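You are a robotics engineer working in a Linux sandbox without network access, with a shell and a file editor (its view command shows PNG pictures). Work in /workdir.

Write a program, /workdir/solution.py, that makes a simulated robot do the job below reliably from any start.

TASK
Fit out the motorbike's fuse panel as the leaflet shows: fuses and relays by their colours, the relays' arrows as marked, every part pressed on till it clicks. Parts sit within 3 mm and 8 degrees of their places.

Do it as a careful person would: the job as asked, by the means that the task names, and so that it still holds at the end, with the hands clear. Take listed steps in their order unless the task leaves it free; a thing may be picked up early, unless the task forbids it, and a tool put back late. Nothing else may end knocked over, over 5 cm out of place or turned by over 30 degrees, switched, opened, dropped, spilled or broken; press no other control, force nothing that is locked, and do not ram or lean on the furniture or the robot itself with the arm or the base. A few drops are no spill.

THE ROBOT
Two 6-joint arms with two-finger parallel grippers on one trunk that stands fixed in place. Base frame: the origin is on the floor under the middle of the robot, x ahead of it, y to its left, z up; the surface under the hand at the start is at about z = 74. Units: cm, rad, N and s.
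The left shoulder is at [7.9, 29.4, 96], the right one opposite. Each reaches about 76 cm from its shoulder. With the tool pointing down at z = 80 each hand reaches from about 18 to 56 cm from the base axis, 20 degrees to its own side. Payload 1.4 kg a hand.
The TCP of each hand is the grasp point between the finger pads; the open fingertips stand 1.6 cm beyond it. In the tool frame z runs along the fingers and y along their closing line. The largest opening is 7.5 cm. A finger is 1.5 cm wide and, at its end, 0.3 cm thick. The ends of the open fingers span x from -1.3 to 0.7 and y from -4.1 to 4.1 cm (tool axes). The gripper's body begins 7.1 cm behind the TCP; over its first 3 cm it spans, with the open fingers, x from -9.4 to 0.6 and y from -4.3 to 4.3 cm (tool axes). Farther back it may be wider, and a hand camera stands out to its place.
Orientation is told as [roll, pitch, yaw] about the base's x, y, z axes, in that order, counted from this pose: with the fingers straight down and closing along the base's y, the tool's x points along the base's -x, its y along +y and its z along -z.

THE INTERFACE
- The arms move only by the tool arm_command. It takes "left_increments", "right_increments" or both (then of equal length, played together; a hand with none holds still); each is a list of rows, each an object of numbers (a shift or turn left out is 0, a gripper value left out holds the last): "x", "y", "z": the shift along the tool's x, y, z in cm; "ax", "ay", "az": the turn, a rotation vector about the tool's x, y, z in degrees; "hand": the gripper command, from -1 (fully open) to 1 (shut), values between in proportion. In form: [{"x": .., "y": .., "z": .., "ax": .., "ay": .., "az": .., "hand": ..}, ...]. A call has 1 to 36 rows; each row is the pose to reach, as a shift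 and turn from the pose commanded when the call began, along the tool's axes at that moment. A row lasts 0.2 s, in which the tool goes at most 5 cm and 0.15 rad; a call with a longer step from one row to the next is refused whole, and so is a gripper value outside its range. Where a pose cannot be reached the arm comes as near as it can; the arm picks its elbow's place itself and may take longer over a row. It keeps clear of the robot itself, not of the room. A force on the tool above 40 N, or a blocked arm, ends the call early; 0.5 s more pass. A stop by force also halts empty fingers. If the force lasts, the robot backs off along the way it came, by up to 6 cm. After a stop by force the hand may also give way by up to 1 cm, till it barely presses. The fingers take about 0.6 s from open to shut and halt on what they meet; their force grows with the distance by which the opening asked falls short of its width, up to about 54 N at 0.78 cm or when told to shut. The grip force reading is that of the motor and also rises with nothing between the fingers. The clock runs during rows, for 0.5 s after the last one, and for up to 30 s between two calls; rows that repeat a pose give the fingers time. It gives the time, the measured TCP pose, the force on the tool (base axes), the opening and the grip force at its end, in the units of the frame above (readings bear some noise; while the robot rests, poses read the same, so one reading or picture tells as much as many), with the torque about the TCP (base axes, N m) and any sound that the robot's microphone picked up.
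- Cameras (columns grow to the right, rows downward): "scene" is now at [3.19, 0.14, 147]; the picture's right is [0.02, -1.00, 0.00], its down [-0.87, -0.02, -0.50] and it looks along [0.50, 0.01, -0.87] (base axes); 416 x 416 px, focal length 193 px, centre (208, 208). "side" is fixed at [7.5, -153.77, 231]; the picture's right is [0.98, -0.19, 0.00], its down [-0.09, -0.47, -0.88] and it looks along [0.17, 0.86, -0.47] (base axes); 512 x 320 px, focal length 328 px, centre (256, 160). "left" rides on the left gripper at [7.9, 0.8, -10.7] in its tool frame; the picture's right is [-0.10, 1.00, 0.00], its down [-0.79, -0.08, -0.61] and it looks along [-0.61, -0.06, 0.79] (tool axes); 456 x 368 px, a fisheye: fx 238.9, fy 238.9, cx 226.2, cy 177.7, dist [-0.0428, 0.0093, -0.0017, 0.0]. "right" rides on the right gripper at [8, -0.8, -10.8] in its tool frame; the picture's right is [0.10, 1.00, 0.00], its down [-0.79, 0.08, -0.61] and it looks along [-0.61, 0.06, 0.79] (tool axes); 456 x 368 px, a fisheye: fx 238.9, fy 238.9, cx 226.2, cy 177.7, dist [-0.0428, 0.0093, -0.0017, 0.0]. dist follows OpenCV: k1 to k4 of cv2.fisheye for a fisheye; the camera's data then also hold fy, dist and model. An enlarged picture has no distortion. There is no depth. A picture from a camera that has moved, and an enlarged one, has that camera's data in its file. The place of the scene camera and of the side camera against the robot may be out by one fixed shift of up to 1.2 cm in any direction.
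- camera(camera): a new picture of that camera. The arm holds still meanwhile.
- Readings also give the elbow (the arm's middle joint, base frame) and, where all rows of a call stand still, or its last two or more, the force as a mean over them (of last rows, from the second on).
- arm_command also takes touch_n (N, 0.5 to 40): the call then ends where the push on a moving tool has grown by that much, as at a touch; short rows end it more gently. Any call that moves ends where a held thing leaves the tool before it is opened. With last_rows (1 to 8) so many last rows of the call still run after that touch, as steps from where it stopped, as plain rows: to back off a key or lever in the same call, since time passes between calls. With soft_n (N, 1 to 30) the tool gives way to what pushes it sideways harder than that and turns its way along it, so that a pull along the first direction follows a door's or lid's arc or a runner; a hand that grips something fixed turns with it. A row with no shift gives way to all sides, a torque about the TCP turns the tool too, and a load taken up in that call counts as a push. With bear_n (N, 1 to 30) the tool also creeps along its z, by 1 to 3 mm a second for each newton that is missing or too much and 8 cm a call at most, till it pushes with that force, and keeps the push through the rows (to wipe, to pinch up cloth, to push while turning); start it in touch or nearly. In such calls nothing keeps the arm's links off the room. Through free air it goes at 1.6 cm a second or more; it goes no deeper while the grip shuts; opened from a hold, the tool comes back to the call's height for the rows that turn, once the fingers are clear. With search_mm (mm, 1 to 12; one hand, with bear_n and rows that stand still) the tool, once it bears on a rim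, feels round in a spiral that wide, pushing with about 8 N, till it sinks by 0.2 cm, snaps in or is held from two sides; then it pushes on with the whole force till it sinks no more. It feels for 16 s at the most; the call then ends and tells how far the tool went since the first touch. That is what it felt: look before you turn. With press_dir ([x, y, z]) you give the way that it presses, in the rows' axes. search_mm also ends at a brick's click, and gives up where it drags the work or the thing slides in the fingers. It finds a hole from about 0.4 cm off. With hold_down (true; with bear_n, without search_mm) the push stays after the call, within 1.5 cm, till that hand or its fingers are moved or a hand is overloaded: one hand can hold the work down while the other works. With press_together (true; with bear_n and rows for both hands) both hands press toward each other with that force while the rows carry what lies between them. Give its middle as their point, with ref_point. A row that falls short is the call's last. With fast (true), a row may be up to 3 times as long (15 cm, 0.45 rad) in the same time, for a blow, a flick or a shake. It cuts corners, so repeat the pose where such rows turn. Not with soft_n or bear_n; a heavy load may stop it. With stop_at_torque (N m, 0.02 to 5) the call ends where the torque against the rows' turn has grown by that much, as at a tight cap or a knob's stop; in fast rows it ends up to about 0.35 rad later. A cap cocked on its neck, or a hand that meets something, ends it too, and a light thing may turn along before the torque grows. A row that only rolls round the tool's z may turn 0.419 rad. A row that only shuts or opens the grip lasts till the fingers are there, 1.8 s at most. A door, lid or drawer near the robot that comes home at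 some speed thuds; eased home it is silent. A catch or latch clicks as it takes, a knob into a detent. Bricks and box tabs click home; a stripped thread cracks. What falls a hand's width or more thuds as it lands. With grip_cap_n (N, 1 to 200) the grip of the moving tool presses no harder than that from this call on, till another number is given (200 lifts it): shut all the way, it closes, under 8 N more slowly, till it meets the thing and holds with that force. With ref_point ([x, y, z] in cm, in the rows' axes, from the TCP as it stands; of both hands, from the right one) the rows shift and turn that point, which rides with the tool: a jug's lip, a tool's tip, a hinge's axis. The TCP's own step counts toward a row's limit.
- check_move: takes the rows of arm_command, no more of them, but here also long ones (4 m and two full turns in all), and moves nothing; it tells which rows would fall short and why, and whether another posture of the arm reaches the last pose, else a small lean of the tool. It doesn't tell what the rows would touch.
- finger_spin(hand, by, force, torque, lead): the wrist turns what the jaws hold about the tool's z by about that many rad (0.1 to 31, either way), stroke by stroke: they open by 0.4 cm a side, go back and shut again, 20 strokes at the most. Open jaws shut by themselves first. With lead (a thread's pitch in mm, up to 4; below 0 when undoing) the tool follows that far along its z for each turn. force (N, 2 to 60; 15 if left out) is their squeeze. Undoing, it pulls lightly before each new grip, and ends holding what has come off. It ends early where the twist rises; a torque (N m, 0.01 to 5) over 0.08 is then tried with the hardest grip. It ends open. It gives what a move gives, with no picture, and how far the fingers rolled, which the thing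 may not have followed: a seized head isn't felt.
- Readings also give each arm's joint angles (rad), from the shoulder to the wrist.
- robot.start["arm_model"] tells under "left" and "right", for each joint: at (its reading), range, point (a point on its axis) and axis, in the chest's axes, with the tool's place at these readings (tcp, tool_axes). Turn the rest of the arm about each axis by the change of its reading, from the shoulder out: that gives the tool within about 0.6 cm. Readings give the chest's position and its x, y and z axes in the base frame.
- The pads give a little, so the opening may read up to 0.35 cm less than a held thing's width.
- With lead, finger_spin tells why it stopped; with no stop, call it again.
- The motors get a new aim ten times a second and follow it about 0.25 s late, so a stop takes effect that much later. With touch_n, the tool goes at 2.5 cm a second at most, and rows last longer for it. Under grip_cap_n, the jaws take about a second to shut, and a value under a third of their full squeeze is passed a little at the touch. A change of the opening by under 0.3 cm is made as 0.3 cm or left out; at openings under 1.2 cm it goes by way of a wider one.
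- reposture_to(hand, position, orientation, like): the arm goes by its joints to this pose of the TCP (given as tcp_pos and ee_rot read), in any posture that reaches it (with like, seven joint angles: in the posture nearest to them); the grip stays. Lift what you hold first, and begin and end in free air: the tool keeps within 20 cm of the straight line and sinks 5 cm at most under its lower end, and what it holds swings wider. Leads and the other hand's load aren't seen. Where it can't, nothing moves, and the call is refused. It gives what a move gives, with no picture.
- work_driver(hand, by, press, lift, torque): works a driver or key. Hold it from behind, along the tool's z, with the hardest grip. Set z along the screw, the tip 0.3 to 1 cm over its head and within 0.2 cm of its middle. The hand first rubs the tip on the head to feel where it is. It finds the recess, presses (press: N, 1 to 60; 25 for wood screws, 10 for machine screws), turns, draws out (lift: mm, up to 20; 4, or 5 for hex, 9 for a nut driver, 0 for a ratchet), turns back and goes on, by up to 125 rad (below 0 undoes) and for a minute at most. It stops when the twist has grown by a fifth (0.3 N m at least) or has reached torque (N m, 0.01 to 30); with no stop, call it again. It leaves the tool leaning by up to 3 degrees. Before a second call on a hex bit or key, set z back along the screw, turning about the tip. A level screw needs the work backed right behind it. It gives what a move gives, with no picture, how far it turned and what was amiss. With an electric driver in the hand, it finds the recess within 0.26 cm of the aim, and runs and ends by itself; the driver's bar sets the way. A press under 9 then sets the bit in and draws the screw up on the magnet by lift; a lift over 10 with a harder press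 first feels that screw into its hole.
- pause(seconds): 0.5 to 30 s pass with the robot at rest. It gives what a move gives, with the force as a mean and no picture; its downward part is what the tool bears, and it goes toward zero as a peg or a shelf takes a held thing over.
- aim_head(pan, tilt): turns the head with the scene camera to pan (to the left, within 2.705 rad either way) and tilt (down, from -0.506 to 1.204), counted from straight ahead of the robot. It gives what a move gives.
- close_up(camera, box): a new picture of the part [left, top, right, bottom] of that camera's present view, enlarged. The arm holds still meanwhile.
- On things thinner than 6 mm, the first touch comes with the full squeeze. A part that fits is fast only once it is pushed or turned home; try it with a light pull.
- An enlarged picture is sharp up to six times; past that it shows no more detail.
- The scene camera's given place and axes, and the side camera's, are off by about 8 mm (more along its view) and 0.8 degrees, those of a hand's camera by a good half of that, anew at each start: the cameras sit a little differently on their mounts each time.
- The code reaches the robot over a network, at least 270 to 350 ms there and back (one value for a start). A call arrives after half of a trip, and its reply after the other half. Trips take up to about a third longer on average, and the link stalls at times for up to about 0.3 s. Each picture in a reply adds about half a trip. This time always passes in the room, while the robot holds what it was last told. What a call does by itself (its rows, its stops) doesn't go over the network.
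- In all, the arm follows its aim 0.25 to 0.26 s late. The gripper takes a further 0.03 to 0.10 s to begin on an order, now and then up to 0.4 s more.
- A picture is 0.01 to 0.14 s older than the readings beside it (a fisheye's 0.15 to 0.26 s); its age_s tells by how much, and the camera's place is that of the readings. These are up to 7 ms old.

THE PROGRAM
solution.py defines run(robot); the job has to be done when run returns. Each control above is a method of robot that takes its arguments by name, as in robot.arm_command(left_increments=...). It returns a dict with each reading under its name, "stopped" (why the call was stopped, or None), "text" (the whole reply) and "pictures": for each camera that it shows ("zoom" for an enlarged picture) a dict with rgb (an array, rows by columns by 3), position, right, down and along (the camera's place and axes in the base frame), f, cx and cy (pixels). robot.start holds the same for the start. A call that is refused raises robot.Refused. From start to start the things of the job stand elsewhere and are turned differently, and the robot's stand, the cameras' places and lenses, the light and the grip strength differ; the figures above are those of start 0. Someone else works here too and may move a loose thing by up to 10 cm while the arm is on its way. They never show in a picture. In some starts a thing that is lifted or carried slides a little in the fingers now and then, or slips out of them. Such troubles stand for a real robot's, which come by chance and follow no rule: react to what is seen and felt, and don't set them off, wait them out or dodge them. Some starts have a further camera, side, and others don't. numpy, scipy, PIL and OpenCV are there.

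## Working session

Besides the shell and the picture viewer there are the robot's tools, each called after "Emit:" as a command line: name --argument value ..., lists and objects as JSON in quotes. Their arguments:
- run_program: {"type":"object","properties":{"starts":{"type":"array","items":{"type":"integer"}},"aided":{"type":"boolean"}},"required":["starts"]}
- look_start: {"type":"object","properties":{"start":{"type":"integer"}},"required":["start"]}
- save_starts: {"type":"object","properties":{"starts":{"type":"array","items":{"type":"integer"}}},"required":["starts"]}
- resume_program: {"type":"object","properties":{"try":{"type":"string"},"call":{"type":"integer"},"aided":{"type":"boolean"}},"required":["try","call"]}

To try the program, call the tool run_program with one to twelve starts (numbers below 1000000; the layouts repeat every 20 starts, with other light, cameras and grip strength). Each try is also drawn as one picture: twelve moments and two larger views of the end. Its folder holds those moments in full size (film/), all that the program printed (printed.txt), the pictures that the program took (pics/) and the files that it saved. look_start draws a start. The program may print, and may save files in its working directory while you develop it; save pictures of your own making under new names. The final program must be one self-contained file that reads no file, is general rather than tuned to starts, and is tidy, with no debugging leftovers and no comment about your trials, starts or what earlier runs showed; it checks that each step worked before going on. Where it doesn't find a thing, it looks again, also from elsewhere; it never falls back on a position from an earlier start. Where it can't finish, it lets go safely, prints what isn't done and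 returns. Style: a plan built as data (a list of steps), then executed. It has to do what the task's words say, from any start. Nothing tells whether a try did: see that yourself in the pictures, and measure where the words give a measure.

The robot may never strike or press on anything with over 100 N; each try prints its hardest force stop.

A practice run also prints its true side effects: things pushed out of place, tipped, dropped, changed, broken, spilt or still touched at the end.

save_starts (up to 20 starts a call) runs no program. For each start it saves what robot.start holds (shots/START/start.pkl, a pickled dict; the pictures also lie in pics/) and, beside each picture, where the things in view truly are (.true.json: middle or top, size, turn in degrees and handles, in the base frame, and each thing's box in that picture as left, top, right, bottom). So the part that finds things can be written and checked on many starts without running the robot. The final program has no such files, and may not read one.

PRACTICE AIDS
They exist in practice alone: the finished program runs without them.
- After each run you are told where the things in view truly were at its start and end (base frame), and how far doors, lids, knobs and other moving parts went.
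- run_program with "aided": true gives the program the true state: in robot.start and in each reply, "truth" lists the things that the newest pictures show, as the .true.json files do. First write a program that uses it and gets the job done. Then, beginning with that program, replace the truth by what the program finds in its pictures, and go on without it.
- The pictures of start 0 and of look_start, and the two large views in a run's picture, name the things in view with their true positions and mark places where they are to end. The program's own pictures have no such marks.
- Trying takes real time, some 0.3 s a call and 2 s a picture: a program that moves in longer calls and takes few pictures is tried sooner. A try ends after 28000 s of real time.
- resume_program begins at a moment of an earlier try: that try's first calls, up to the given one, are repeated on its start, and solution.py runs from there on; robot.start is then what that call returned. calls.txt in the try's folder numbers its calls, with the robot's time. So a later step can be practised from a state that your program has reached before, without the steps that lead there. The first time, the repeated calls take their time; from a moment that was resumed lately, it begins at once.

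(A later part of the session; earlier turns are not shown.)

```bash
cd /workdir && cat src/i_plan.py src/k_run.py; cat x_t.py lg.sh; cat t_real.py
```

```text
# ---------------------------------------------------------------- choosing grasps and where the hands meet

PLAY = 0.4


def leaning(poses):
    """By how many degrees the fingers point away from straight down."""
    return np.degrees(np.arccos(-poses[..., 2, 2].clip(-1, 1)))


def by_width(widths, measure):
    """Apply measure(width, indices) to the grasps of each opening."""
    out = np.zeros(len(widths))
    for width in np.unique(widths):
        i = np.flatnonzero(widths == width)
        out[i] = measure(width, i)
    return out


def apart(G, width, poses, widths, lenient=0.0):
    """The cost of one hand's being at the grasp G and another at each of the poses, both opening a little.

    Hands that close along the same line need more room, since one could shut on the other's fingers.
    """
    def gap(balls, T, other):
        return clearance(apply(T, balls[:, :3]), balls[:, 3], [(fingers_shape(other, PLAY), np.eye(4)), (WRIST, np.eye(4))], 0.7)

    def measure(other, i):
        T = inv(G) @ poses[i]
        out = gap(hand_balls(other, PLAY, 0.5), T, width)
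        free = out > 0
        out[free] = np.minimum(out[free], gap(hand_balls(width, PLAY, 0.5), inv(T[free]), other))
        return out

    poses, widths = np.array(poses), np.array(widths)
    wrists = apply(inv(G) @ poses, (-4.4, 0, -12))
    out, i = np.full(len(poses), -1.0), np.flatnonzero(norm(wrists - (-4.4, 0, -12), axis=1) > 8)
    out[i] = by_width(widths[i], lambda other, k: measure(other, i[k]))
    return 1.5 + 2 * shortfall(out + lenient - 0.25 * (poses[:, :3, 1] @ G[:3, 1]) ** 2, 0.1, 0.4)


class Planner(Surveyor):
    """Works out by which hands and grasps a part gets from where it is to its seat."""

    def stance(self, arm, poses, widths, things, away, least, floor):
        """The cost of the hand's being at each pose with its fingers nearly shut, and of its way out by away."""
        (q, margin), (back, margin2) = arm.reach(poses), arm.reach(away)
        cost = 1.5 * shortfall(np.minimum(margin, margin2), 0.05, 0.4)
        for angles, others, lo, hi in ((q, things[:1], floor, floor + 0.1), (q, things[1:], least, 1.0),
                                       ((2 * q + back) / 3, things[1:], least, 0), (back, things[1:], 0.4, 0)):
            i = np.flatnonzero(np.isfinite(cost))
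            gap = by_width(widths[i], lambda width, k: arm.room(angles[i[k]], others, hand_balls(width, 0, 0.5)))
            cost[i] += 1.5 * shortfall(gap, lo, max(hi, lo + 1e-3))
        return cost

    def picking(self, arm, part):
        """The cost of picking a part up by each of its grasps."""
        g = part.grasps
        poses = part.pose @ g.poses
        lean = leaning(poses)
        cost = np.where(lean < 55, (lean / (25 if part.thin else 35)) ** 2 + g.costs * (1 + part.thin), np.inf)
        i = np.flatnonzero(np.isfinite(cost))
        cost[i] += self.stance(arm, poses[i], g.widths[i], self.things(but=part), poses[i] @ part.before(g.poses[i], 2.5),
                               0.2, -0.15 if part.thin else 0.3)
        return cost

    def awkward(self, part):
        """A hold that gets a part out of a tight place, with less room and the fingers askew if need be, or None."""
        g, things, options = part.grasps, self.things(but=part), []
        for arm in self.arms:
            ways = g.ways
            for size in (1, 1, 0.7, 0.5, 0.3, 0.15, 0):
                G, widths, cost = g.at(ways)
                poses = part.pose @ G
                (q, margin), (back, margin2) = arm.reach(poses), arm.reach(poses @ part.before(G, 2.5))
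                slack = 5 * np.minimum(margin, margin2) - 0.1
                cost = cost * (1 + part.thin) + (leaning(poses) / 40) ** 2 + np.where(leaning(poses) < 70, 0, np.inf)
                i = np.argsort(cost - 20 * np.minimum(slack, 0.2))[:700]
                opening = np.ceil(5 * part.opening(G[i]) - 0.4) / 5
                for angles, others, more in ((q, things[:1], 0.45 if part.thin else 0.2), (q, things[1:], 0),
                                             ((2 * q + back) / 3, things[1:], 0.05), (back, things[1:], -0.1)):
                    gap = by_width(opening, lambda width, k: arm.room(angles[i[k]], others, hand_balls(width, 0, 0.3)))
                    slack[i] = np.minimum(slack[i], gap + more - 9 * (opening > OPENING - 0.6))
                cost += 20 * np.clip(0.45 - slack, 0, 0.5) ** 2 - 20 * np.minimum(slack - 0.05, 0)
                i = i[np.argsort(cost[i])][:25]
                steps = self.rng.normal(size=(25, 24, 6)) * size * (0, 10, 0.1, 0.1, 7, 7) * (np.arange(24) > 0)[:, None]
                ways = (ways[i, None] + steps).reshape(-1, 6)
            k = i[0]
            log('awkward', arm.name, cost[k], slack[k], ways[0], leaning(poses[k]))  # dbg
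            options += [(cost[k], (arm, G[k], widths[k]))] if slack[k] > 0 and np.isfinite(cost[k]) else []
        return min(options, key=lambda option: option[0], default=(0, None))[1]

    def placing(self, arm, part, grasps, widths):
        """The cost of seating a part that is held by each of some grasps, and the best of its twins for that."""
        lean = leaning(grasps)
        i = np.flatnonzero(lean < 50)
        costs = np.full((len(part.twins), len(grasps)), np.inf)
        for cost, twin in zip(costs, part.twins):
            poses = part.seat @ twin @ grasps[i]
            cost[i] = (lean[i] / 25) ** 2 + self.stance(arm, poses, widths[i], self.things(but=part),
                                                        shift((part.entry + 4) * EZ) @ poses, 0.12, 0) / 2
        return costs.min(0), part.twins[costs.argmin(0)]

    def resting(self, part):
        """A pose of the tool that lays a held part on a free stretch of the table, from where it can be fitted."""
        arm, count = part.hand, 6000
        places = self.rng.uniform((-20, -20, 0), (12, 30, 0), (count, 3))
        ways = self.rng.integers(len(part.rests), size=count)
        poses = shift(places) @ turn(EZ, self.rng.uniform(0, 360, count)) @ part.rests[ways] @ shift(-part.shape.middle)
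        corners, poses = apply(poses, part.corners), poses @ inv(part.belief.T)
        balls = hand_balls(arm.width + 2 * PLAY, 0, 0.5)
        lowest, hand = corners[..., 2].min(1), (apply(poses, balls[:, :3])[..., 2] - balls[:, 3]).min(1) - 0.1
        lift = shift(-np.minimum(lowest, hand)[:, None] * EZ)
        poses, corners, drop = lift @ poses, apply(lift, corners), np.maximum(lowest - hand, 0)
        cost = (shortfall(1.5 - drop, 0, 1.5) + drop + (np.abs(part.rests[ways, 2, 2]) > 0.5) + poses[:, 2, 2]
                + 2 * shortfall(clearance(corners, np.zeros(corners.shape[1]), self.things()[1:], 4), 1, 4)
                + norm(places - (-10, 0, 0), axis=1) / 15 + shortfall(arm.reach(poses)[1], 0.05, 0.3))
        i = np.argsort(cost)[:300]
        cost[i] += self.stance(arm, poses[i], np.full(len(i), arm.width), self.things(), shift(4 * EZ) @ poses[i], 0.5, -0.1)
        options, held = [], part.belief
        for k in [k for k in i[np.argsort(cost[i])] if np.isfinite(cost[k])][:40:4]:
            part.hand, part.belief = None, held.moved(left=poses[k])
            options.append((cost[k] + min(self.chain(part)[0], 20), k))
            part.hand, part.belief = arm, held
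            if options[-1][0] < cost[k] + 6:
                break
        if not options:
            raise Trouble(f'there is no room to lay the {part.name} down')
        log('resting', part.name, np.array(options).T[0], (poses[min(options)[1]] @ held.T)[:3, 2:].T.ravel(), drop[min(options)[1]])  # dbg
        return poses[min(options)[1]]

    def meeting(self, giver, G, taker, H):
        """A pose for a part, low over the table, at which one hand can hold it by G and the other come to H."""
        rng = np.random.default_rng(2)
        poses = pose(Rotation.random(5000, rng).as_matrix(), rng.uniform((-18, -14, 10), (-2, 14, 26), (5000, 3)))
        things = self.things(but=giver.held)
        for size in (0.25, 0.12, 0):
            (a, margin), (b, margin2), (c, margin3) = (arm.reach(poses @ T) for arm, T in
                                                       ((giver, G), (taker, H), (taker, H @ shift(-6 * EZ))))
            cost = (sum(shortfall(m, 0.06, 0.5) for m in (margin, margin2, margin3)) + poses[:, 2, 3] / 15
                    + norm(poses[:, :2, 3] - (-11, 2), axis=1) / 25 + 0.1 * np.abs(a - giver.q).max(1))
            i = np.argsort(cost)[:min(60, np.isfinite(cost).sum())]
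            for arm, q in ((giver, a), (taker, b), (taker, c)):
                cost[i] += shortfall(arm.room(q[i], things, hand_balls(3.5)), 2.0, 3.0)
            i = [k for k in i[np.argsort(cost[i])][:12] if np.isfinite(cost[k])
                 and taker.room(b[k], giver.things(a[k])[2:], hand_balls(3.5)) > 1.5
                 and giver.room(a[k], taker.things(b[k])[2:], hand_balls(3.5)) > 1.5]
            if not i:
                return None
            steps = rng.normal(size=(len(i), 60, 6)) * size * (10, 10, 10, 1, 1, 1) * (np.arange(60) > 0)[:, None]
            best, poses = poses[i[0]], (poses[i, None] @ twist(steps)).reshape(-1, 4, 4)
        return best

    def chain(self, part, breadth=1):
        """The cost and the list of the cheapest holds, each an arm with a grasp and its width, that lead to the seat."""
        g = part.grasps
        last = {arm: self.placing(arm, part, g.poses, g.widths)[0] + 2 * g.costs for arm in self.arms}
        if part.hand:
            starts = [(0.0, (part.hand, inv(part.belief.T), part.hand.width))]
            direct = self.placing(part.hand, part, inv(part.belief.T)[None], np.array([part.hand.width]))[0][0]
            options = [(direct, [starts[0][1]])]
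        else:
            starts, options = [], []
            for arm in self.arms:
                cost = self.picking(arm, part)
                k = np.argmin(cost + last[arm])
                options.append((cost[k] + last[arm][k] - g.costs[k], [g.by(arm, k)]))
                starts += [(cost[k], g.by(arm, k)) for k in g.best(cost, 45 * breadth)]
        for arm in self.arms:
            takers = g.best(last[arm], 150 * breadth if part.hand else 40 * breadth)
            options += [(cost + total, [hold, g.by(arm, k)]) for cost, hold in starts if hold[0] is not arm
                        for total, k in self.passes(g, hold, takers, last[arm])]
        if min(cost for cost, _ in options) > 5:
            options += self.detours(g, starts, last, breadth)
        options.sort(key=lambda option: option[0])
        for cost, holds in options[:14 * breadth]:
            if np.isfinite(cost) and all(self.meeting(a[0], a[1], b[0], b[1]) is not None for a, b in zip(holds, holds[1:])):
                log('chain', part.name, cost, [(h[0].name, (np.round(h[1][:3, 2], 1) + 0).tolist(), (np.round(h[1][:3, 1], 1) + 0).tolist(), np.round(apply(h[1], (0.11, 0, TIP)), 1).tolist()) for h in holds])  # dbg
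                return cost, holds
        return np.inf, []

    @staticmethod
    def passes(g, hold, takers, ahead):
        """The two best of some grasps to take a part over from a hold, each with its cost and that which lies ahead."""
        cost = ahead[takers] + apart(hold[1], hold[2], g.poses[takers], g.widths[takers])
        return [(cost[k], takers[k]) for k in np.argsort(cost)[:2] if np.isfinite(cost[k])]

    def detours(self, g, starts, last, breadth):
        """Chains in which the other hand holds the part for a while and gives it back."""
        options, middles = [], np.flatnonzero(g.ways[:, 1] % (90 if breadth == 1 else 45) == 0)
        for arm in self.arms:
            sources = [start for start in starts if start[1][0] is arm][:25 * breadth]
            ahead, then = np.full(len(g.poses), np.inf), np.zeros(len(g.poses), int)
            for k in g.best(last[arm], 16 * breadth) if sources else []:
                cost = last[arm][k] + apart(g.poses[k], g.widths[k], g.poses[middles], g.widths[middles]) + g.costs[middles]
                better = cost < ahead[middles]
                ahead[middles[better]], then[middles[better]] = cost[better], k
            takers = g.best(ahead, 80 * breadth)
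            options += [(cost + total, [hold, g.by(self.other(arm), k), g.by(arm, then[k])])
                        for cost, hold in sources for total, k in self.passes(g, hold, takers, ahead)]
        return options

    def holds(self, part):
        """The holds by which to go on with a part; a lone first one if it has to be got into the open, or none."""
        cost, holds = self.chain(part)
        if cost > 8:
            cost, holds = min((cost, holds), self.chain(part, 3), key=lambda chain: chain[0])
        if not holds and not part.hand:
            return [hold for hold in [self.awkward(part)] if hold]
        return holds


# ---------------------------------------------------------------- the job

TRIES = 7
TRIES = 3  # dbg

# The steps in the leaflet's order: what is done, and the skill that does it with its arguments.
PLAN = [('find the panel', Fitter.find_panel, ()),
        ('find the loose things', Fitter.survey, ()),
        ('calibrate the left arm', Fitter.ready, ('left',)),
        ('calibrate the right arm', Fitter.ready, ('right',))]
PLAN += [(f'fit the {name}', Fitter.fit, (name,))
         for name in ('blue relay', 'white relay', 'flasher can', 'ignition unit',
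                      'yellow fuse', 'green fuse', 'red fuse', 'blue fuse', 'lid')]


def run(robot):
    fitter, steps = Fitter(robot), list(PLAN)
    return dev_run(fitter, steps)  # dbg
    try:
        while steps:
            _, skill, arguments = steps[0]
            skill(fitter, *arguments)
            steps.pop(0)
    except Trouble as trouble:
        print(f'Stopped because {trouble}. Not done: {", ".join(step[0] for step in steps)}.')
    try:
        fitter.let_go()
    except Trouble as trouble:
        print(f'The hands are not clear because {trouble}.')
def run(robot):
    b=restore('/workdir/runs/024_start23/ck_263_hover_white_relay.pkl',robot); part=b.parts['white relay']; arm=part.hand
    z0=arm.pose[2,3]; b.link.readings=robot.start
    for k in range(2):
        r=b.link.call('pause',seconds=1); print(arm.pose[2,3]-z0+1.41,arm.force,b.link.heard)
    arm.grip(3.6)
    for k in range(2):
        r=b.link.call('pause',seconds=1); print(arm.pose[2,3]-z0+1.41,arm.force,b.link.heard)
    arm.slide(shift(5*EZ)@arm.pose); r=b.link.call('camera',camera='left'); print([t for t in r['truth'] if 'relay' in t.get('name','')] if 'truth' in r else r.keys())
#!/bin/bash
# lg.sh run start [pattern]
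f=$(ls -d /workdir/runs/$1_start$2)/log.txt
grep -E "${3:-.}" $f | sed -E 's/^\[ *[0-9]+ +([0-9]+) t *[0-9]+\]/\1/; s/  +/ /g; s/\[ /[/g; s/ \]/]/g; s/([ [-])0\./\1./g' | cut -c1-${W:-190}
from lib import *
import lib,sys,time
from t_seen import seen
ORDER=[a[2][0] for a in PLAN[4:]]
def real(s,upto=None):
    b=seen(s); old=b.parts; b.parts=make_parts()
    for k,p in b.parts.items():
        if old[k].belief:
            p.belief=old[k].belief.moved(left=shift(0.22*EZ)); low=apply(p.pose,p.corners)[:,2].min()
            if low<0: p.belief=p.belief.moved(left=shift(-low*EZ))
    for a in b.arms: a.base=shift(0.22*EZ)@a.base
    for k in ORDER[:ORDER.index(upto)] if upto else []: b.parts[k].belief=Belief(b.parts[k].seat,np.eye(6)); b.parts[k].seated=True
    return b
if __name__=='__main__':
  for s in eval(sys.argv[1]):
    b=real(s); r=[]; notes=[]; t0=time.time()
    for k in ORDER:
        p=b.parts[k]
        if not p.belief: r.append('   ?  '); continue
        got=[]; lib.log=lambda *a:got.append(a)
        h=b.holds(p); aw=[g for g in got if g[0]=='awkward']; ch=[g[2] for g in got if g[0]=='chain']
        r.append('%4.1f/%d%s'%(min(ch),len(h),'e' if abs(h[0][1][2,1])>.7 else ' ') if ch else ' A%4.1f '%min(a[2] for a in aw) if h else ' ----  ')
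        if aw: notes.append('   %s: '%k+' ; '.join('%.1f slack %.2f %s lean %.0f'%(a[2],a[3],a[4].round(1),a[5]) for a in aw if a[2]<12))
        p.belief=Belief(p.seat,np.eye(6)); p.seated=True
    print('%2d'%s,' '.join(r),'%.0fs'%(time.time()-t0),*['\n'+n for n in notes],flush=True)
```

```bash
cd /workdir && cat src/j_skills.py; ls runs | tail -20
```

```text
# ---------------------------------------------------------------- picking, passing on and pressing home

GIVE = 0.02  # cm by which an arm bends under each newton without its readings showing it
HARDEST = 36


class Fitter(Planner):
    """Does the work, and checks each step by eye or by feel."""

    def inspect(self, part, radius=0.4):
        """Measure with a hand's own camera how it holds a part, which may have slid."""
        arm = part.hand
        if not part.gripped:
            raise Trouble(f'the {part.name} has slipped out')
        view = arm.view(part.middle, part.shape.span + 1.0).seen_from(arm.pose)
        pads = inv(part.belief.T) @ shift(0.5 * EZ)
        belief, fit = part.belief.moved(more=spread((0.1, 0.01, 0.1), (0.3, 2, 0.3), pads)).after(view, part.shape, radius)
        if fit.score < 0.45:
            slid = part.belief.moved(more=spread((0.5, 0.02, 0.5), (0.5, 20, 0.5), pads))
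            turned = part.belief.T @ pads @ turn(EY, np.arange(-60, 61, 5)) @ inv(pads)
            trials = [slid.after(view, part.shape, 0.4, start=T) for _, T in candidates(view, part.shape, turned, 1.0, 6, 80)]
            best = max(trials, key=lambda trial: trial[1].score)
            log('  slid?', fit.score, best[1].score)  # dbg
            belief, fit = best if best[1].score > fit.score + 0.06 else (belief, fit)
        if part.round:
            spun = [belief.moved(right=T, more=spread(0.02, (0.2, 0.2, 8))).after(view, part.shape, 0.1)
                    for T in turn(EZ, np.arange(20, 161, 20))]
            best = max(spun, key=lambda trial: trial[1].score)
            log('  spun?', fit.score, best[1].score, deg(inv(belief.T) @ best[0].T)[5])  # dbg
            belief, fit = best if best[1].score > fit.score + 0.025 else (belief, fit)
        log('inspect', part.name, fit.score, int(fit.length), agreement(view, part.shape, fit.T), deg(part.belief.T @ inv(belief.T)), arm.width); show('inspect', view, (part.shape, fit.T))  # dbg
        if fit.score < 0.2:
            raise Trouble(f'the {part.name} is not made out in the {arm.name} hand')
        part.belief = belief
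        part.read_arrow(view)

    def close_on(self, arm, part, width):
        """Shut the fingers on a part and check that they have met it."""
        arm.grip(0)
        log('shut', arm.name, arm.width, width, np.array(arm.reading('contact_force')))  # dbg
        if not -min(0.4, 0.6 * width) < arm.width - width < 0.25:
            raise Trouble(f'the {arm.name} hand missed the {part.name}')

    def take(self, arm, part, T):
        """Note that an arm now holds a part that was at the pose T, square between its fingers."""
        held = inv(arm.pose) @ T
        across = np.eye(3)[np.abs(held[1, :3]).argmax()] * np.sign(held[1, :3])
        if part.round and not across[2]:
            across = unit(held[1, :3] * (1, 1, 0))
        square = pose(Rotation.align_vectors([EY], [held[:3, :3] @ across])[0].as_matrix())
        middle = apply(held, part.shape.middle)
        held = shift(middle * (1, 0, 1)) @ square @ shift(-middle) @ held
        part.belief = Belief(held, spread((0.12, 0.03, 0.12), (1.0, 3, 1.0), inv(held) @ shift(0.5 * EZ)))
        if part.hand:
            part.hand.held = None
        part.hand, part.width, arm.held = arm, arm.width, part

    def release(self, part):
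        arm = part.hand
        part.belief = Belief(part.pose, spread(0.3, 3))
        part.hand = arm.held = None
        arm.grip(max(arm.width + 2 * PLAY, 1.3))
        arm.slide(shift(5 * EZ) @ arm.pose, 0.8)

    def pick(self, part, arm, G, width):
        """Pick a part up from where it lies."""
        self.park(self.other(arm))
        start, opening = part.pose, part.opening(G)
        room = arm.room(arm.reach(start @ G)[0], self.things(but=part)[1:], hand_balls(opening))
        arm.grip(max(opening + 2 * np.clip(room / 2, 0.15, 0.7), 1.3))
        self.go(arm, start @ G @ part.before(G, 2.5))
        for gap, radius, within in ((2.5, 0.7, 0.3), (0.6, 0.3, 0.08)):
            arm.settle(self.aim(part, start, G) @ part.before(G, gap), within)
            self.look(arm, part, radius)
        T = self.aim(part, start, G)
        arm.settle(T @ part.before(G, 0.3))
        if apply(T, TIP * EZ)[2] < 0.25:
            T = shift(-0.1 * EZ) @ T
        arm.slide(T, 0.7)
        log('down', deg(inv(T) @ arm.pose), np.array(arm.reading('contact_force')))  # dbg
        arm.settle(T, 0.06, tries=2)
        log('settled', deg(inv(T) @ arm.pose), np.array(arm.reading('contact_force')))  # dbg
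        self.close_on(arm, part, width)
        self.take(arm, part, part.pose)
        arm.slide(shift(4 * EZ) @ arm.pose, 0.8)
        self.inspect(part)

    @staticmethod
    def aim(part, planned, G):
        """The tool's pose for a grasp that was planned when the part was believed at another pose."""
        turns = turn(EZ, np.arange(4) * 90) if part.arrow is not None else np.eye(4)[None]
        poses = part.pose @ turns
        return poses[np.argmin(degrees_between(planned, poses))] @ G

    def pass_on(self, part, taker, H, width):
        """Hand a part to the other hand, which takes it by the grasp H."""
        giver, planned = part.hand, part.belief.T
        place = self.meeting(giver, inv(planned), taker, H)
        if place is None:
            raise Trouble(f'the hands find no place to pass the {part.name}')
        self.park(taker)
        self.go(giver, place @ inv(planned))
        self.inspect(part)
        if not np.isfinite(apart(inv(part.belief.T), giver.width, [inv(part.pose) @ self.aim(part, place, H)], [width], 0.08)):
            raise Trouble(f'the {part.name} has slid in the {giver.name} hand')
        taker.grip(max(width + 2 * PLAY, 1.3))
        self.go(taker, self.aim(part, place, H) @ part.before(H, 3.5))
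        other = Belief(giver.pose, spread(0.4, 1.2))
        for gap, radius in ((1.8, 0.8), (0.5, 0.3), (0.3, 0.2)):
            other, seen = self.sight_hands(part, taker, other, radius)
            T = seen @ inv(part.pose) @ self.aim(part, place, H)
            taker.settle(T @ part.before(H, gap), 0.25 * gap)
        taker.slide(T, 0.5)
        log('in', deg(inv(T) @ taker.pose), np.array(taker.reading('contact_force')))  # dbg
        taker.settle(T, 0.06, tries=2)
        log('settled', deg(inv(T) @ taker.pose), np.array(taker.reading('contact_force')))  # dbg
        before = giver.pose
        self.close_on(taker, part, width)
        self.take(taker, part, seen @ inv(before @ part.belief.T) @ part.pose)
        giver.grip(max(giver.width + 2 * PLAY, 1.3))
        giver.slide(giver.pose @ shift(-6 * EZ), 0.8)
        self.inspect(part)
        self.park(giver)

    def sight_hands(self, part, taker, other, radius):
        """Refine where the giving hand is for the taking one by both their cameras; also gives the part's pose."""
        giver, fingers = part.hand, fingers_shape(taker.width)
        tips = other.moved(more=spread(0.03, 0.1)).inverse().moved(right=taker.pose)
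        view = giver.view(apply(giver.pose @ tips.T, (-0.7, 0, -0.5)), 3.5 + radius, [(part.shape, part.pose)])
        view = view.seen_from(giver.pose)
        after, fit = tips.after(view, fingers, radius)
        log('tips', fit.score, int(fit.length), deg(inv(tips.T) @ after.T)); show('tips', view, (fingers, fit.T))  # dbg
        other = (after if fit.score > 0.45 and fit.length > 200 else tips).moved(right=inv(taker.pose)).inverse()
        prior = other.moved(right=part.belief.T, more=part.belief.cov)
        view = taker.view(apply(prior.T, part.shape.middle), part.shape.span + radius + 0.6,
                          [(fingers_shape(giver.width), other.T)])
        belief, fit = prior.after(view, part.shape, radius)
        log('offer', fit.score, int(fit.length), agreement(view, part.shape, fit.T), deg(inv(prior.T) @ belief.T)); show('offer', view, (part.shape, fit.T))  # dbg
        if fit.score * agreement(view, part.shape, fit.T) < 0.15:
            raise Trouble(f'the {taker.name} hand does not see the {part.name} that it is to take')
        return Belief(belief.T @ inv(part.belief.T), other.cov), belief.T

    def lay_down(self, part):
        """Put a held part on a free stretch of the table."""
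        arm, T = part.hand, self.resting(part)
        self.park(self.other(arm))
        self.go(arm, shift(4 * EZ) @ T)
        arm.slide(T, 0.7)
        self.release(part)

    def socket(self, arm, part):
        """A view of a part's socket, told against the panel that it shows, and where the panel seems to the arm."""
        X = part.seat[:3, 3]
        seated = [(p.shape, p.pose) for p in self.parts.values() if p.seated]
        view = arm.view(X, 4.5 + part.shape.span, seated + self.other(arm).things() + [(part.shape, part.pose)])
        fit = best_fit(view, PANEL, np.eye(4), spread(0.3, 1, shift(X)), 0.5, spacing=9)
        log('socket', arm.name, fit.score, int(fit.length), apply(fit.T, X) - X, deg(fit.T)[3:]); show('socket', view, (PANEL, fit.T))  # dbg
        if fit.score < 0.35:
            raise Trouble(f'the {arm.name} camera does not make out the socket')
        view = view.seen_from(fit.T)
        return view.but(screens=view.screens[:2] + seated + [(PANEL, np.eye(4))]), fit.T

    def gauge(self, part, helper):
        """Where a held part is against the panel, by its hand's camera and by a helping hand's from the side."""
        arm = part.hand
        view, panel = self.socket(arm, part)
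        belief = part.belief.moved(left=inv(panel) @ arm.pose, more=spread(0.25, 0.5))
        views = [view]
        with contextlib.suppress(Trouble):
            views += [self.socket(helper, part)[0]] if helper else []
        for view, radius in zip(views, (0.3, 0.25 * part.shape.span)):
            view.screens.append((fingers_shape(arm.width), belief.T @ inv(part.belief.T)))
            after, fit = belief.after(view, part.shape, radius)
            log('gauge', fit.score, int(fit.length), after.T[:3, 3] - part.seat[:3, 3], deg(inv(belief.T) @ after.T)); show('gauge', view, (part.shape, fit.T))  # dbg
            belief = after if fit.score > 0.4 else belief
        return belief.T

    def watch(self, part):
        """Bring the free hand to where it sees a held part along the closing line. None if it cannot get there."""
        arm = part.hand
        across = np.outer((1, -1), unit(arm.pose[:3, 1] * (1, 1, 0))) + 0.55 * EZ
        with contextlib.suppress(Trouble):
            return self.stand(part.seat[:3, 3] + part.entry * EZ, [self.other(arm)], across, (22, 28, 35), part, arm)

    def press(self, arm, home, rim):
        """Push the tool down toward a pose till there is a click, giving way to the side once in touch, and ease off.

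        The push also ends at the hardest force, or at a lesser one while the tool is still higher than the rim.
        """
        lag, self.link.heard = inv(arm.read) @ arm.command, ''
        for _ in range(30):
            T, force = arm.pose, arm.force
            left = T[2, 3] - home[2, 3] + GIVE * max(force[2], 0)
            log('  press', deg(T @ inv(home))[3:], (T - home)[:3, 3], left, force, arm.width)  # dbg
            if self.clicked or force[2] > (13 if left > rim else HARDEST) or left < -1.8:
                break
            aside = 0.6 * (home - T)[:2, 3] if force[2] < 5 else 0.04 * force[:2]
            down = 0.45 if 5 < force[2] < 28 and left < rim else 0.22
            try:
                arm.slide(pose(rot(0.5 * untwist(home @ inv(T))[3:]) @ T[:3, :3], T[:3, 3] + (*aside, -down)))
            except Trouble:
                break
        for _ in range(2):
            arm.step(inv(arm.command) @ shift(GIVE * max(arm.force[2], 0) * EZ) @ arm.read @ lag, 0.5)
        log('  eased', deg(inv(home) @ arm.pose), arm.force, self.link.heard)  # dbg

    @property
    def clicked(self):
        return 'snap' in self.link.heard or 'click' in self.link.heard

    def insert(self, part):
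        """Bring a held part over its socket and press it in."""
        arm = part.hand
        twin = self.placing(arm, part, inv(part.belief.T)[None], np.array([arm.width]))[1][0]
        seat = part.seat @ twin
        self.park(self.other(arm))
        self.go(arm, shift((part.entry + 4) * EZ) @ seat @ inv(part.belief.T))
        arm.slide(shift((part.entry + 1.6) * EZ) @ seat @ inv(part.belief.T))
        before = part.belief.T
        self.inspect(part)
        if degrees_between(before, part.belief.T) > 10 or not part.arrow_known:
            raise Trouble(f'the {part.name} is not held as it should be')
        helper = self.watch(part)
        for gap in (0.35, 0.2):
            home = seat @ inv(self.gauge(part, helper)) @ arm.pose
            arm.settle(shift((part.entry + gap) * EZ) @ home, gap / 3, part.belief.T[:3, 3])
        checkpoint(self, 'hover ' + part.name)  # dbg
        self.press(arm, home, part.entry + 0.2)
        if not self.clicked and arm.pose[2, 3] - home[2, 3] > part.entry - 0.15:
            arm.slide(shift(1.0 * EZ) @ arm.pose)
            raise Trouble(f'the {part.name} did not find its socket')
        self.release(part)
        self.check(arm, part, seat)

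    def check(self, arm, part, seat):
        """See how a part sits in its socket; it counts as seated if it has clicked and is neither high nor askew."""
        arm.grip(6)
        view, doubt = self.socket(arm, part)[0], spread((0.08, 0.08, 0.6), 3)
        fit = max((Fit(view, part.shape, seat, doubt, 7, shift(z * EZ) @ seat, 4) for z in np.arange(0, part.entry + 0.3, 0.2)),
                  key=lambda fit: fit.score)
        off = untwist(inv(seat) @ fit.T)
        log('check', part.name, fit.score, int(fit.length), deg(inv(seat) @ fit.T), self.clicked); show('check', view, (part.shape, fit.T))  # dbg
        part.belief = Belief(fit.T, spread(0.1, 1))
        part.seated = self.clicked and (fit.score < 0.35 or norm(off[:3]) < 0.3 and norm(off[3:]) < 0.12)
        part.entered = not part.seated and fit.score > 0.3 and norm(off[:2]) < 0.3 and off[2] < part.entry

    def press_home(self, part):
        """Press on a part that stands in its socket, with shut fingertips."""
        seat = min(part.seat @ part.twins, key=lambda T: degrees_between(T, part.pose))
        turns = aimed(*(self.rng.uniform(lo, hi, 400) for lo, hi in ((-180, 180), (0, 30), (-180, 180))))
        poses = seat @ shift(part.shape.high[2] * EZ) @ turns @ shift(-np.array([FINGER[0, 1:3].mean(), 0, TIP]))
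        costs = np.array([self.stance(arm, poses, np.zeros(len(poses)), self.things(but=part), shift(4 * EZ) @ poses, 0.2, 0)
                          + 15 * (1 + poses[:, 2, 2]) + 2 * np.abs(poses[:, 1, 1]) for arm in self.arms])
        a, k = np.unravel_index(costs.argmin(), costs.shape)
        arm, part.entered = self.arms[a], False
        self.park(self.other(arm))
        arm.grip(0)
        self.go(arm, shift((part.entry + 3) * EZ) @ poses[k])
        home = self.socket(arm, part)[1] @ poses[k]
        arm.settle(shift((part.pose[2, 3] - seat[2, 3] + 0.4) * EZ) @ home, 0.05, TIP * EZ)
        self.press(arm, home, part.entry + 1)
        arm.slide(shift(5 * EZ) @ arm.pose)
        self.check(arm, part, seat)
        part.entered = False

    def advance(self, part):
        """Take a part one step nearer to its seat."""
        if part.entered:
            return self.press_home(part)
        if not part.hand:
            self.locate(part)
            self.examine(part)
        holds = self.holds(part)
        if not holds and part.hand:
            self.lay_down(part)
        elif not holds:
            raise Trouble(f'the {part.name} cannot be grasped as it lies')
        elif not part.hand:
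            self.pick(part, *holds[0])
        elif len(holds) > 1:
            self.pass_on(part, *holds[1])
        else:
            self.insert(part)

    def recover(self):
        """After a trouble, note what has been dropped and get the hands out of tight places."""
        for arm in sorted(self.arms, key=lambda arm: arm.held is not None):
            if arm.held and not arm.held.gripped:
                arm.held.hand = arm.held.belief = arm.held = None
            if not arm.held:
                arm.grip(max(arm.width + 2 * PLAY, 1.3))
            if arm.room(arm.q, self.things(arm)) < 2:
                arm.slide(shift(3 * EZ) @ arm.pose if arm.held else arm.pose @ shift(-5 * EZ), 0.8)

    def fit(self, name):
        """Get a part into its seat, trying again after troubles."""
        part, trouble, troubles = self.parts[name], None, 0
        for _ in range(30):
            try:
                if trouble:
                    self.recover()
                trouble = None
                self.advance(part)
            except Trouble as error:
                log('TROUBLE', error)  # dbg
                trouble, troubles = error, troubles + 1
            if part.seated:
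                log('SEATED', name); checkpoint(self, name)  # dbg
                return
            if troubles > TRIES:
                break
        raise trouble or Trouble(f'the {name} does not click')

    def ready(self, side):
        self.calibrate(self.arms[side == 'right'])

    def let_go(self):
        """Lay down what is still held and take the hands away."""
        self.recover()
        for arm in self.arms:
            if arm.held:
                self.lay_down(arm.held)
        self.park(*self.arms)


020_start12
020_start13
020_start14
020_start15
020_start16
020_start17
020_start18
020_start19
021_start23
022_start23
023_start23
024_start20
024_start21
024_start22
024_start23
024_start24
024_start25
024_start26
024_start27
025_start23
```

Emit:
resume_program --try "025_start23" --call 277 --aided true

```text
start 23: the program ran to its end; ended at 538 s after 7 calls; force stops 0; side effects: none; picture: runs/026_start23/film.png
truly, at the start (base frame, cm): yellow blade fuse middle [37.3, 39.3, 74.3], turned 106.0 degrees; red blade fuse middle [28.7, 38.5, 74.3], turned -104.0 degrees; blue blade fuse middle [26.5, 27.6, 74.3], turned 59.0 degrees; green blade fuse middle [36.6, 14.2, 74.3], turned 159.0 degrees; white relay middle [56.4, 27.1, 75.4], turned 43.0 degrees; blue relay middle [42.9, 35.9, 75.4], turned 164.0 degrees; flasher can middle [23.6, 5.4, 75.5], turned 75.0 degrees; red ignition unit middle [32.4, 4.7, 75.2], turned -111.0 degrees; clear fuse lid middle [31.3, -7.4, 75.2], turned 55.0 degrees; orange blade fuse middle [31.5, 22.0, 76.3], turned -90.0 degrees; fuse stand middle [31.5, 22.0, 75.0], turned -90.0 degrees; flasher stand middle [46.0, -7.5, 75.2], turned -90.0 degrees; relay stand middle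 [42.7, 31.0, 75.2], turned -101.0 degrees; float chamber lid middle [53.7, 46.2, 77.2], turned -90.0 degrees; brass float middle [60.2, 41.5, 77.8], turned -90.0 degrees
truly, at the end (base frame, cm): red blade fuse middle [28.7, 38.5, 74.3], turned -104.0 degrees; blue blade fuse middle [26.5, 27.6, 74.3], turned 59.0 degrees; green blade fuse middle [36.6, 14.2, 74.3], turned 159.0 degrees; white relay middle [49.6, 17.5, 79.1], turned -89.0 degrees; blue relay middle [49.6, 10.9, 78.6], turned -90.0 degrees; flasher can middle [23.6, 5.4, 75.5], turned 75.0 degrees; red ignition unit middle [32.4, 4.7, 75.2], turned -111.0 degrees; clear fuse lid middle [31.3, -7.4, 75.2], turned 55.0 degrees; relay stand middle [42.7, 31.0, 75.2], turned -101.0 degrees; orange blade fuse middle [31.5, 22.0, 76.3], turned -90.0 degrees; fuse stand middle [31.5, 22.0, 75.0], turned -90.0 degrees; fuse panel leaflet middle [73.8, 9.5, 87.3], turned -95.0 degrees; flasher stand middle [46.0, -7.5, 75.2], turned -90.0 degrees; brass float middle [60.2, 41.5, 77.8], turned -90.0 degrees; jet needle middle [67.5, 40.3, 78.4], turned -90.0 degrees; float chamber lid middle [53.7, 46.2, 77.2], turned -90.0 degrees
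0.09843615840780884 [ 0.87 -0.06 10.39] heard: snap
0.09843615840780884 [ 1.07  1.15 10.01] heard: snap
-0.25455108205264776 [-0.39  0.19  1.01] heard: snap
-0.27693643822904357 [-1.69  0.18  1.81] heard: snap
[{'name': 'white relay', 'centre': [49.6, 17.5, 79.1], 'size': [2.8, 2.8, 4.1], 'yaw': -89.0, 'tilt': 1, 'foot_top_z': [77.0, 81.2]}, {'name': 'blue relay', 'centre': [49.6, 10.9, 78.6], 'size': [2.8, 2.8, 4.1], 'yaw': -90.0, 'tilt': 1, 'foot_top_z': [76.5, 80.7]}, {'name': 'relay stand', 'centre': [42.7, 31.0, 75.2], 'size': [6.0, 14.0, 2.5], 'yaw': -101.0, 'tilt': 0, 'foot_top_z': [74.0, 76.5]}]
```

```bash
cd /workdir; tail -15 runs/025_start23/calls.txt | cut -c1-250; cat runs/025_start23/printed.txt | tail -30
```

```text
263 509.2 s arm_command
264 510.5 s arm_command
265 511.8 s arm_command
266 513.0 s arm_command
267 514.3 s arm_command
268 515.6 s arm_command
269 516.8 s arm_command
270 518.1 s arm_command
271 519.3 s arm_command
272 520.6 s arm_command
273 521.8 s arm_command
274 523.1 s arm_command
275 524.4 s arm_command
276 525.6 s arm_command
277 526.9 s arm_command
0 [-0.06  0.02] 1.42:-0 1.19:-0 1.02:1 1.01:0 0.74:1 0.58:3 0.54:5 0.45:6 0.29:8 0.30:11 [-0.06  0.14] heard: snap
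```

```bash
cd /workdir && cat presses.py; python3 presses.py 024 | cut -c1-260; cat x_spike.py; grep -h "heard" runs/024_start*/log.txt | grep TEXT | sed -E 's/.*TEXT//' | cut -c1-100 | sort | uniq -c | sort -rn | head -20
```

```text
import re,sys,glob,numpy as np
for f in sorted(glob.glob('/workdir/runs/%s_start*/log.txt'%sys.argv[1])):
    cur=[]; part=''
    for l in open(f):
        if '=====' in l: part=l.split('fit the')[-1].strip()
        m=re.search(r'^\[ *\d+ +(\d+) t *\d+\]\s+press \[(.*?)\] \[(.*?)\] (\S+) \[(.*?)\] (\S+)',l)
        if m: cur.append((int(m[1]),np.array(m[3].split(),float),float(m[4]),np.array(m[5].split(),float),float(m[6])))
        if 'eased' in l and cur:
            if len(sys.argv)<3 or re.search(sys.argv[2],f.split('start')[1][:-8]+' '+part):
                print(f.split('start')[1][:-8],part[:8],cur[0][0],'tip' if cur[0][4]<.1 else '',' '.join('%.1f:%.0f'%(c[2],c[3][2]) for c in cur[-7:]).replace('0.','.'),'xy',cur[-1][1][:2],'SNAP' if 'snap' in l else '')
            cur=[]
20 blue rel 181  1.5:4 1.6:7 1.5:8 1.5:10 1.5:10 1.4:11 1.5:14 xy [0.04 0.12] 
20 blue rel 211  .6:11 .6:13 .5:16 .4:17 .4:20 .2:20 .0:23 xy [-0.35 -0.  ] SNAP
20 blue rel 276  .8:2 .8:3 .8:6 .6:11 .6:14 .5:18 .1:18 xy [-0.06 -0.16] SNAP
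20 white re 394  .8:5 .7:8 .6:12 .5:15 .4:18 .4:20 .0:19 xy [-0.22 -0.09] SNAP
20 flasher  482  .0:2 .0:4 .0:6 .1:12 .0:14 .0:16 -.1:20 xy [-0.24  0.18] SNAP
20 ignition 566  .6:0 .3:-0 .2:1 .3:5 .3:12 .2:14 .2:21 xy [ 0.01 -0.11] SNAP
20 yellow f 657  .6:6 .5:11 .4:15 .4:20 .4:24 .3:29 -.1:26 xy [-0.21  0.2 ] SNAP
20 green fu 739  .4:12 .4:17 .4:21 .2:26 .1:29 -.1:28 -.4:28 xy [-0.3  -0.24] SNAP
21 blue rel 157  .8:2 .7:5 .6:10 .5:16 .4:20 .3:23 -.1:26 xy [-0.25 -0.15] SNAP
21 white re 268  .8:0 .7:4 .6:5 .5:7 .4:12 .4:19 -.1:18 xy [-0.21  0.05] SNAP
21 flasher  405  .7:1 .2:-1 .2:2 .2:5 .3:13 .2:15 .2:21 xy [-0.1   0.05] SNAP
21 ignition 490  .7:1 .5:-0 .2:-0 .2:3 .2:5 .2:8 .2:15 xy [-0.1   0.01] SNAP
21 yellow f 574  .3:20 .2:22 .2:25 .1:26 -.1:28 -.4:28 -.6:27 xy [-0.16 -0.54] SNAP
21 yellow f 601 tip -.0:9 .0:15 .1:23 -.1:28 -.3:30 -.2:35 -.2:39 xy [-0.41  0.43] 
21 green fu 760  .9:1 .8:1 .7:3 .7:6 .6:12 .6:20 .3:22 xy [-0.09  0.06] SNAP
21 red fuse 909  -.1:31 -.1:31 -.2:31 -.3:31 -.3:32 -.4:34 -.3:38 xy [-0.47  0.02] 
22 blue rel 205  .6:6 .6:8 .4:13 .4:19 .2:21 .2:24 -.3:26 xy [-0.25 -0.05] SNAP
22 white re 313  .8:2 .8:4 .8:7 .6:8 .5:15 .5:16 .1:19 xy [-0.08  0.11] SNAP
22 flasher  481  .4:0 .3:1 .1:0 .2:6 .1:9 .1:14 -.0:18 xy [-0.13  0.03] SNAP
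22 ignition 574  .5:0 .3:0 .1:2 .1:3 .2:9 .1:12 .1:16 xy [0.02 0.07] SNAP
22 yellow f 691  .8:0 .7:1 .6:4 .7:8 .4:12 .2:16 -.1:18 xy [-0.1   0.15] SNAP
22 green fu 802  .7:2 .6:2 .6:4 .6:7 .4:12 .4:18 .1:22 xy [-0.07  0.  ] SNAP
22 red fuse 903  -.8:28 -1.2:29 -1.2:30 -1.3:32 -1.3:34 -1.2:35 -1.2:37 xy [-0.42  0.5 ] 
22 red fuse 1004  .8:1 .6:2 .6:6 .5:13 .5:24 .5:28 .1:24 xy [-0.1   0.15] SNAP
22 blue fus 1087  .9:0 .8:2 .6:5 .6:7 .5:13 .5:20 .2:22 xy [-0.09  0.04] SNAP
22 lid 1148  .9:0 .7:1 .6:1 .4:1 .1:4 .1:5 .1:13 xy [-0.07  0.03] SNAP
23 blue rel 156  .9:5 .7:5 .7:12 .6:16 .6:18 .4:18 .2:20 xy [-0.25 -0.08] SNAP
23 white re 263  1.4:0 1.4:1 1.3:1 1.0:-0 .9:1 .8:2 xy [-0.07  0.03] 
23 white re 283 tip .8:2 .7:3 .7:6 .5:10 .4:14 .4:19 .0:18 xy [-0.04 -0.21] SNAP
23 flasher  468  .5:1 .2:-0 .2:2 .2:6 .2:11 .2:13 .1:20 xy [-0.07  0.07] SNAP
23 ignition 559  .5:1 .2:-1 .2:5 .1:6 .2:10 .2:17 .1:22 xy [-0.1   0.08] SNAP
24 blue rel 152  .5:2 .5:4 .4:5 .3:12 .2:12 .1:18 -.2:20 xy [-0.14 -0.07] SNAP
24 white re 261  .8:2 .7:3 .7:6 .5:10 .4:13 .4:20 -.1:20 xy [-0.1  -0.06] SNAP
24 flasher  455  .7:1 .5:1 .2:3 .1:4 .1:6 .2:13 .1:19 xy [-0.05  0.11] SNAP
24 ignition 539  .3:-0 .3:-0 .1:0 .1:4 .1:7 .1:13 .1:20 xy [-0.05  0.08] SNAP
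24 yellow f 709  .8:4 .7:6 .6:11 .6:16 .5:20 .5:25 .2:26 xy [-0.16  0.01] SNAP
24 green fu 834  .1:26 -.1:27 -.4:28 -.5:28 -.6:28 -.8:28 -1.1:29 xy [-0.53 -0.52] SNAP
24 red fuse 931  .7:4 .6:5 .6:7 .6:14 .6:20 .5:24 .1:25 xy [-0.31  0.17] SNAP
25 blue rel 139  .5:12 .4:14 .3:18 .3:21 .2:24 .2:24 -.2:25 xy [-0.55 -0.15] SNAP
25 white re 255  .7:4 .7:8 .6:9 .5:14 .4:16 .2:21 -.1:21 xy [-0.12  0.07] SNAP
25 flasher  454  .0:3 .0:4 .0:7 -.0:11 -.1:11 -.1:16 -.2:19 xy [-0.13 -0.01] SNAP
25 ignition 536  .5:1 .1:0 .1:6 .1:11 .1:12 .0:17 -.0:23 xy [ 0.07 -0.06] SNAP
25 yellow f 647  .5:4 .5:5 .5:9 .5:12 .4:17 .1:18 -.0:23 xy [-0.09 -0.14] SNAP
25 green fu 747  .6:6 .6:11 .4:16 .4:19 .4:26 .2:28 -.2:29 xy [-0.23  0.29] SNAP
25 red fuse 912  .8:1 .8:4 .7:5 .6:11 .6:17 .4:16 .0:19 xy [-0.15 -0.04] SNAP
25 blue fus 1022  .6:2 .6:4 .5:6 .5:12 .4:13 .3:19 -.0:19 xy [-0.03  0.16] SNAP
25 lid 1080  .4:0 .1:0 .1:4 .1:4 .1:8 .1:14 -.0:15 xy [-0.01  0.11] SNAP
26 blue rel 181  .7:6 .6:8 .5:11 .4:15 .4:19 .1:19 -.0:23 xy [-0.1 -0.3] SNAP
26 white re 285  .9:24 .8:25 .7:25 .6:25 .4:26 -.1:22 -.5:21 xy [-0.62  0.1 ] SNAP
26 flasher  396  .2:1 .1:2 .1:5 .1:9 .1:13 .1:16 -.0:21 xy [-0.12 -0.02] SNAP
26 ignition 504  .6:0 .5:0 .1:0 .2:3 .2:7 .1:10 .1:16 xy [-0.11  0.12] SNAP
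26 yellow f 588  .5:22 .4:27 .1:28 -.0:27 -.1:31 -.3:30 -.6:28 xy [-0.41 -0.48] SNAP
26 green fu 692  .6:2 .6:5 .5:8 .5:12 .4:17 .2:18 -.0:19 xy [-0.17  0.02] SNAP
26 red fuse 784  .3:22 .3:26 .2:27 -.1:27 -.3:28 -.5:28 -.8:27 xy [-0.56  0.22] SNAP
26 blue fus 866  .3:18 .4:24 .3:26 .2:28 -.2:28 -.3:28 -.4:27 xy [-0.3  -0.42] SNAP
26 lid 983  .2:-0 .1:1 .2:5 .1:8 .1:10 .1:16 -.1:17 xy [-0.18  0.05] SNAP
27 blue rel 139  .7:5 .6:6 .5:11 .4:13 .3:16 .3:20 -.0:19 xy [-0.16 -0.2 ] SNAP
27 white re 304  .9:3 .8:6 .7:9 .7:12 .6:18 .5:22 .2:23 xy [-0.06  0.03] SNAP
27 ignition 1056  .5:1 .2:-0 .2:3 .2:7 .2:11 .2:19 .2:21 xy [-0.06 -0.05] SNAP
27 yellow f 1132  .6:7 .6:10 .4:14 .4:19 .4:24 .3:27 -.1:29 xy [-0.26 -0.26] SNAP
27 green fu 1223  .7:2 .6:3 .6:5 .5:8 .5:12 .4:16 .1:17 xy [-0.08 -0.08] SNAP
27 red fuse 1377  .6:4 .6:6 .5:11 .4:14 .4:21 .4:27 .0:26 xy [-0.24  0.07] SNAP
27 blue fus 1483  .7:2 .7:2 .7:6 .6:10 .5:17 .5:22 .1:23 xy [-0.15 -0.03] SNAP
27 lid 1541  .9:1 .7:0 .5:1 .2:1 .1:5 .1:6 .0:10 xy [-0.02  0.1 ] SNAP
def run(robot):
    b=restore('/workdir/runs/024_start23/ck_263_hover_white_relay.pkl',robot); part=b.parts['white relay']; arm=part.hand
    b.link.readings=robot.start
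    seat=part.seat; home=shift(-1.41*EZ)@shift((-0.03,-0.02,0))@arm.pose; rng=np.random.default_rng(0)
    for n in range(14):
        off=np.r_[rng.normal(size=2)*0.08,0] if n else np.array([-.06,.02,0]); row=[]
        H=shift(off)@home
        arm.settle(shift(1.0*EZ)@H if n else shift(1.3*EZ)@H,0.06)
        for k in range(10):
            T,force=arm.pose,arm.force; left=T[2,3]-home[2,3]+GIVE*max(force[2],0); row.append('%.2f:%.0f'%(left,force[2]))
            if force[2]>9: break
            aside = 0.6 * (H - T)[:2, 3] if force[2] < 5 else 0.04 * force[:2]
            try: arm.slide(pose(rot(0.5 * untwist(H @ inv(T))[3:]) @ T[:3, :3], T[:3, 3] + (*aside, -0.22)))
            except Trouble as t: row.append(str(t)[60:130]); break
        print(n,off[:2],' '.join(row),(arm.pose-home)[:2,3],b.link.heard)
        if b.link.heard: break
        try: arm.slide(shift(1.6*EZ)@H,0.4)
        except Trouble as t: print(' up',t)
        print('   up',(arm.pose-home)[:3,3],arm.force)
     54  arm_command heard: snap
      3  arm_command heard: snap | stops so far: 1, the hardest at 96 N
      2  arm_command heard: pop
      1  arm_command heard: snap | stops so far: 1, the hardest at 44 N | stopped in row 2 (right hand): the
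      1  arm_command heard: snap | stops so far: 1, the hardest at 44 N
```

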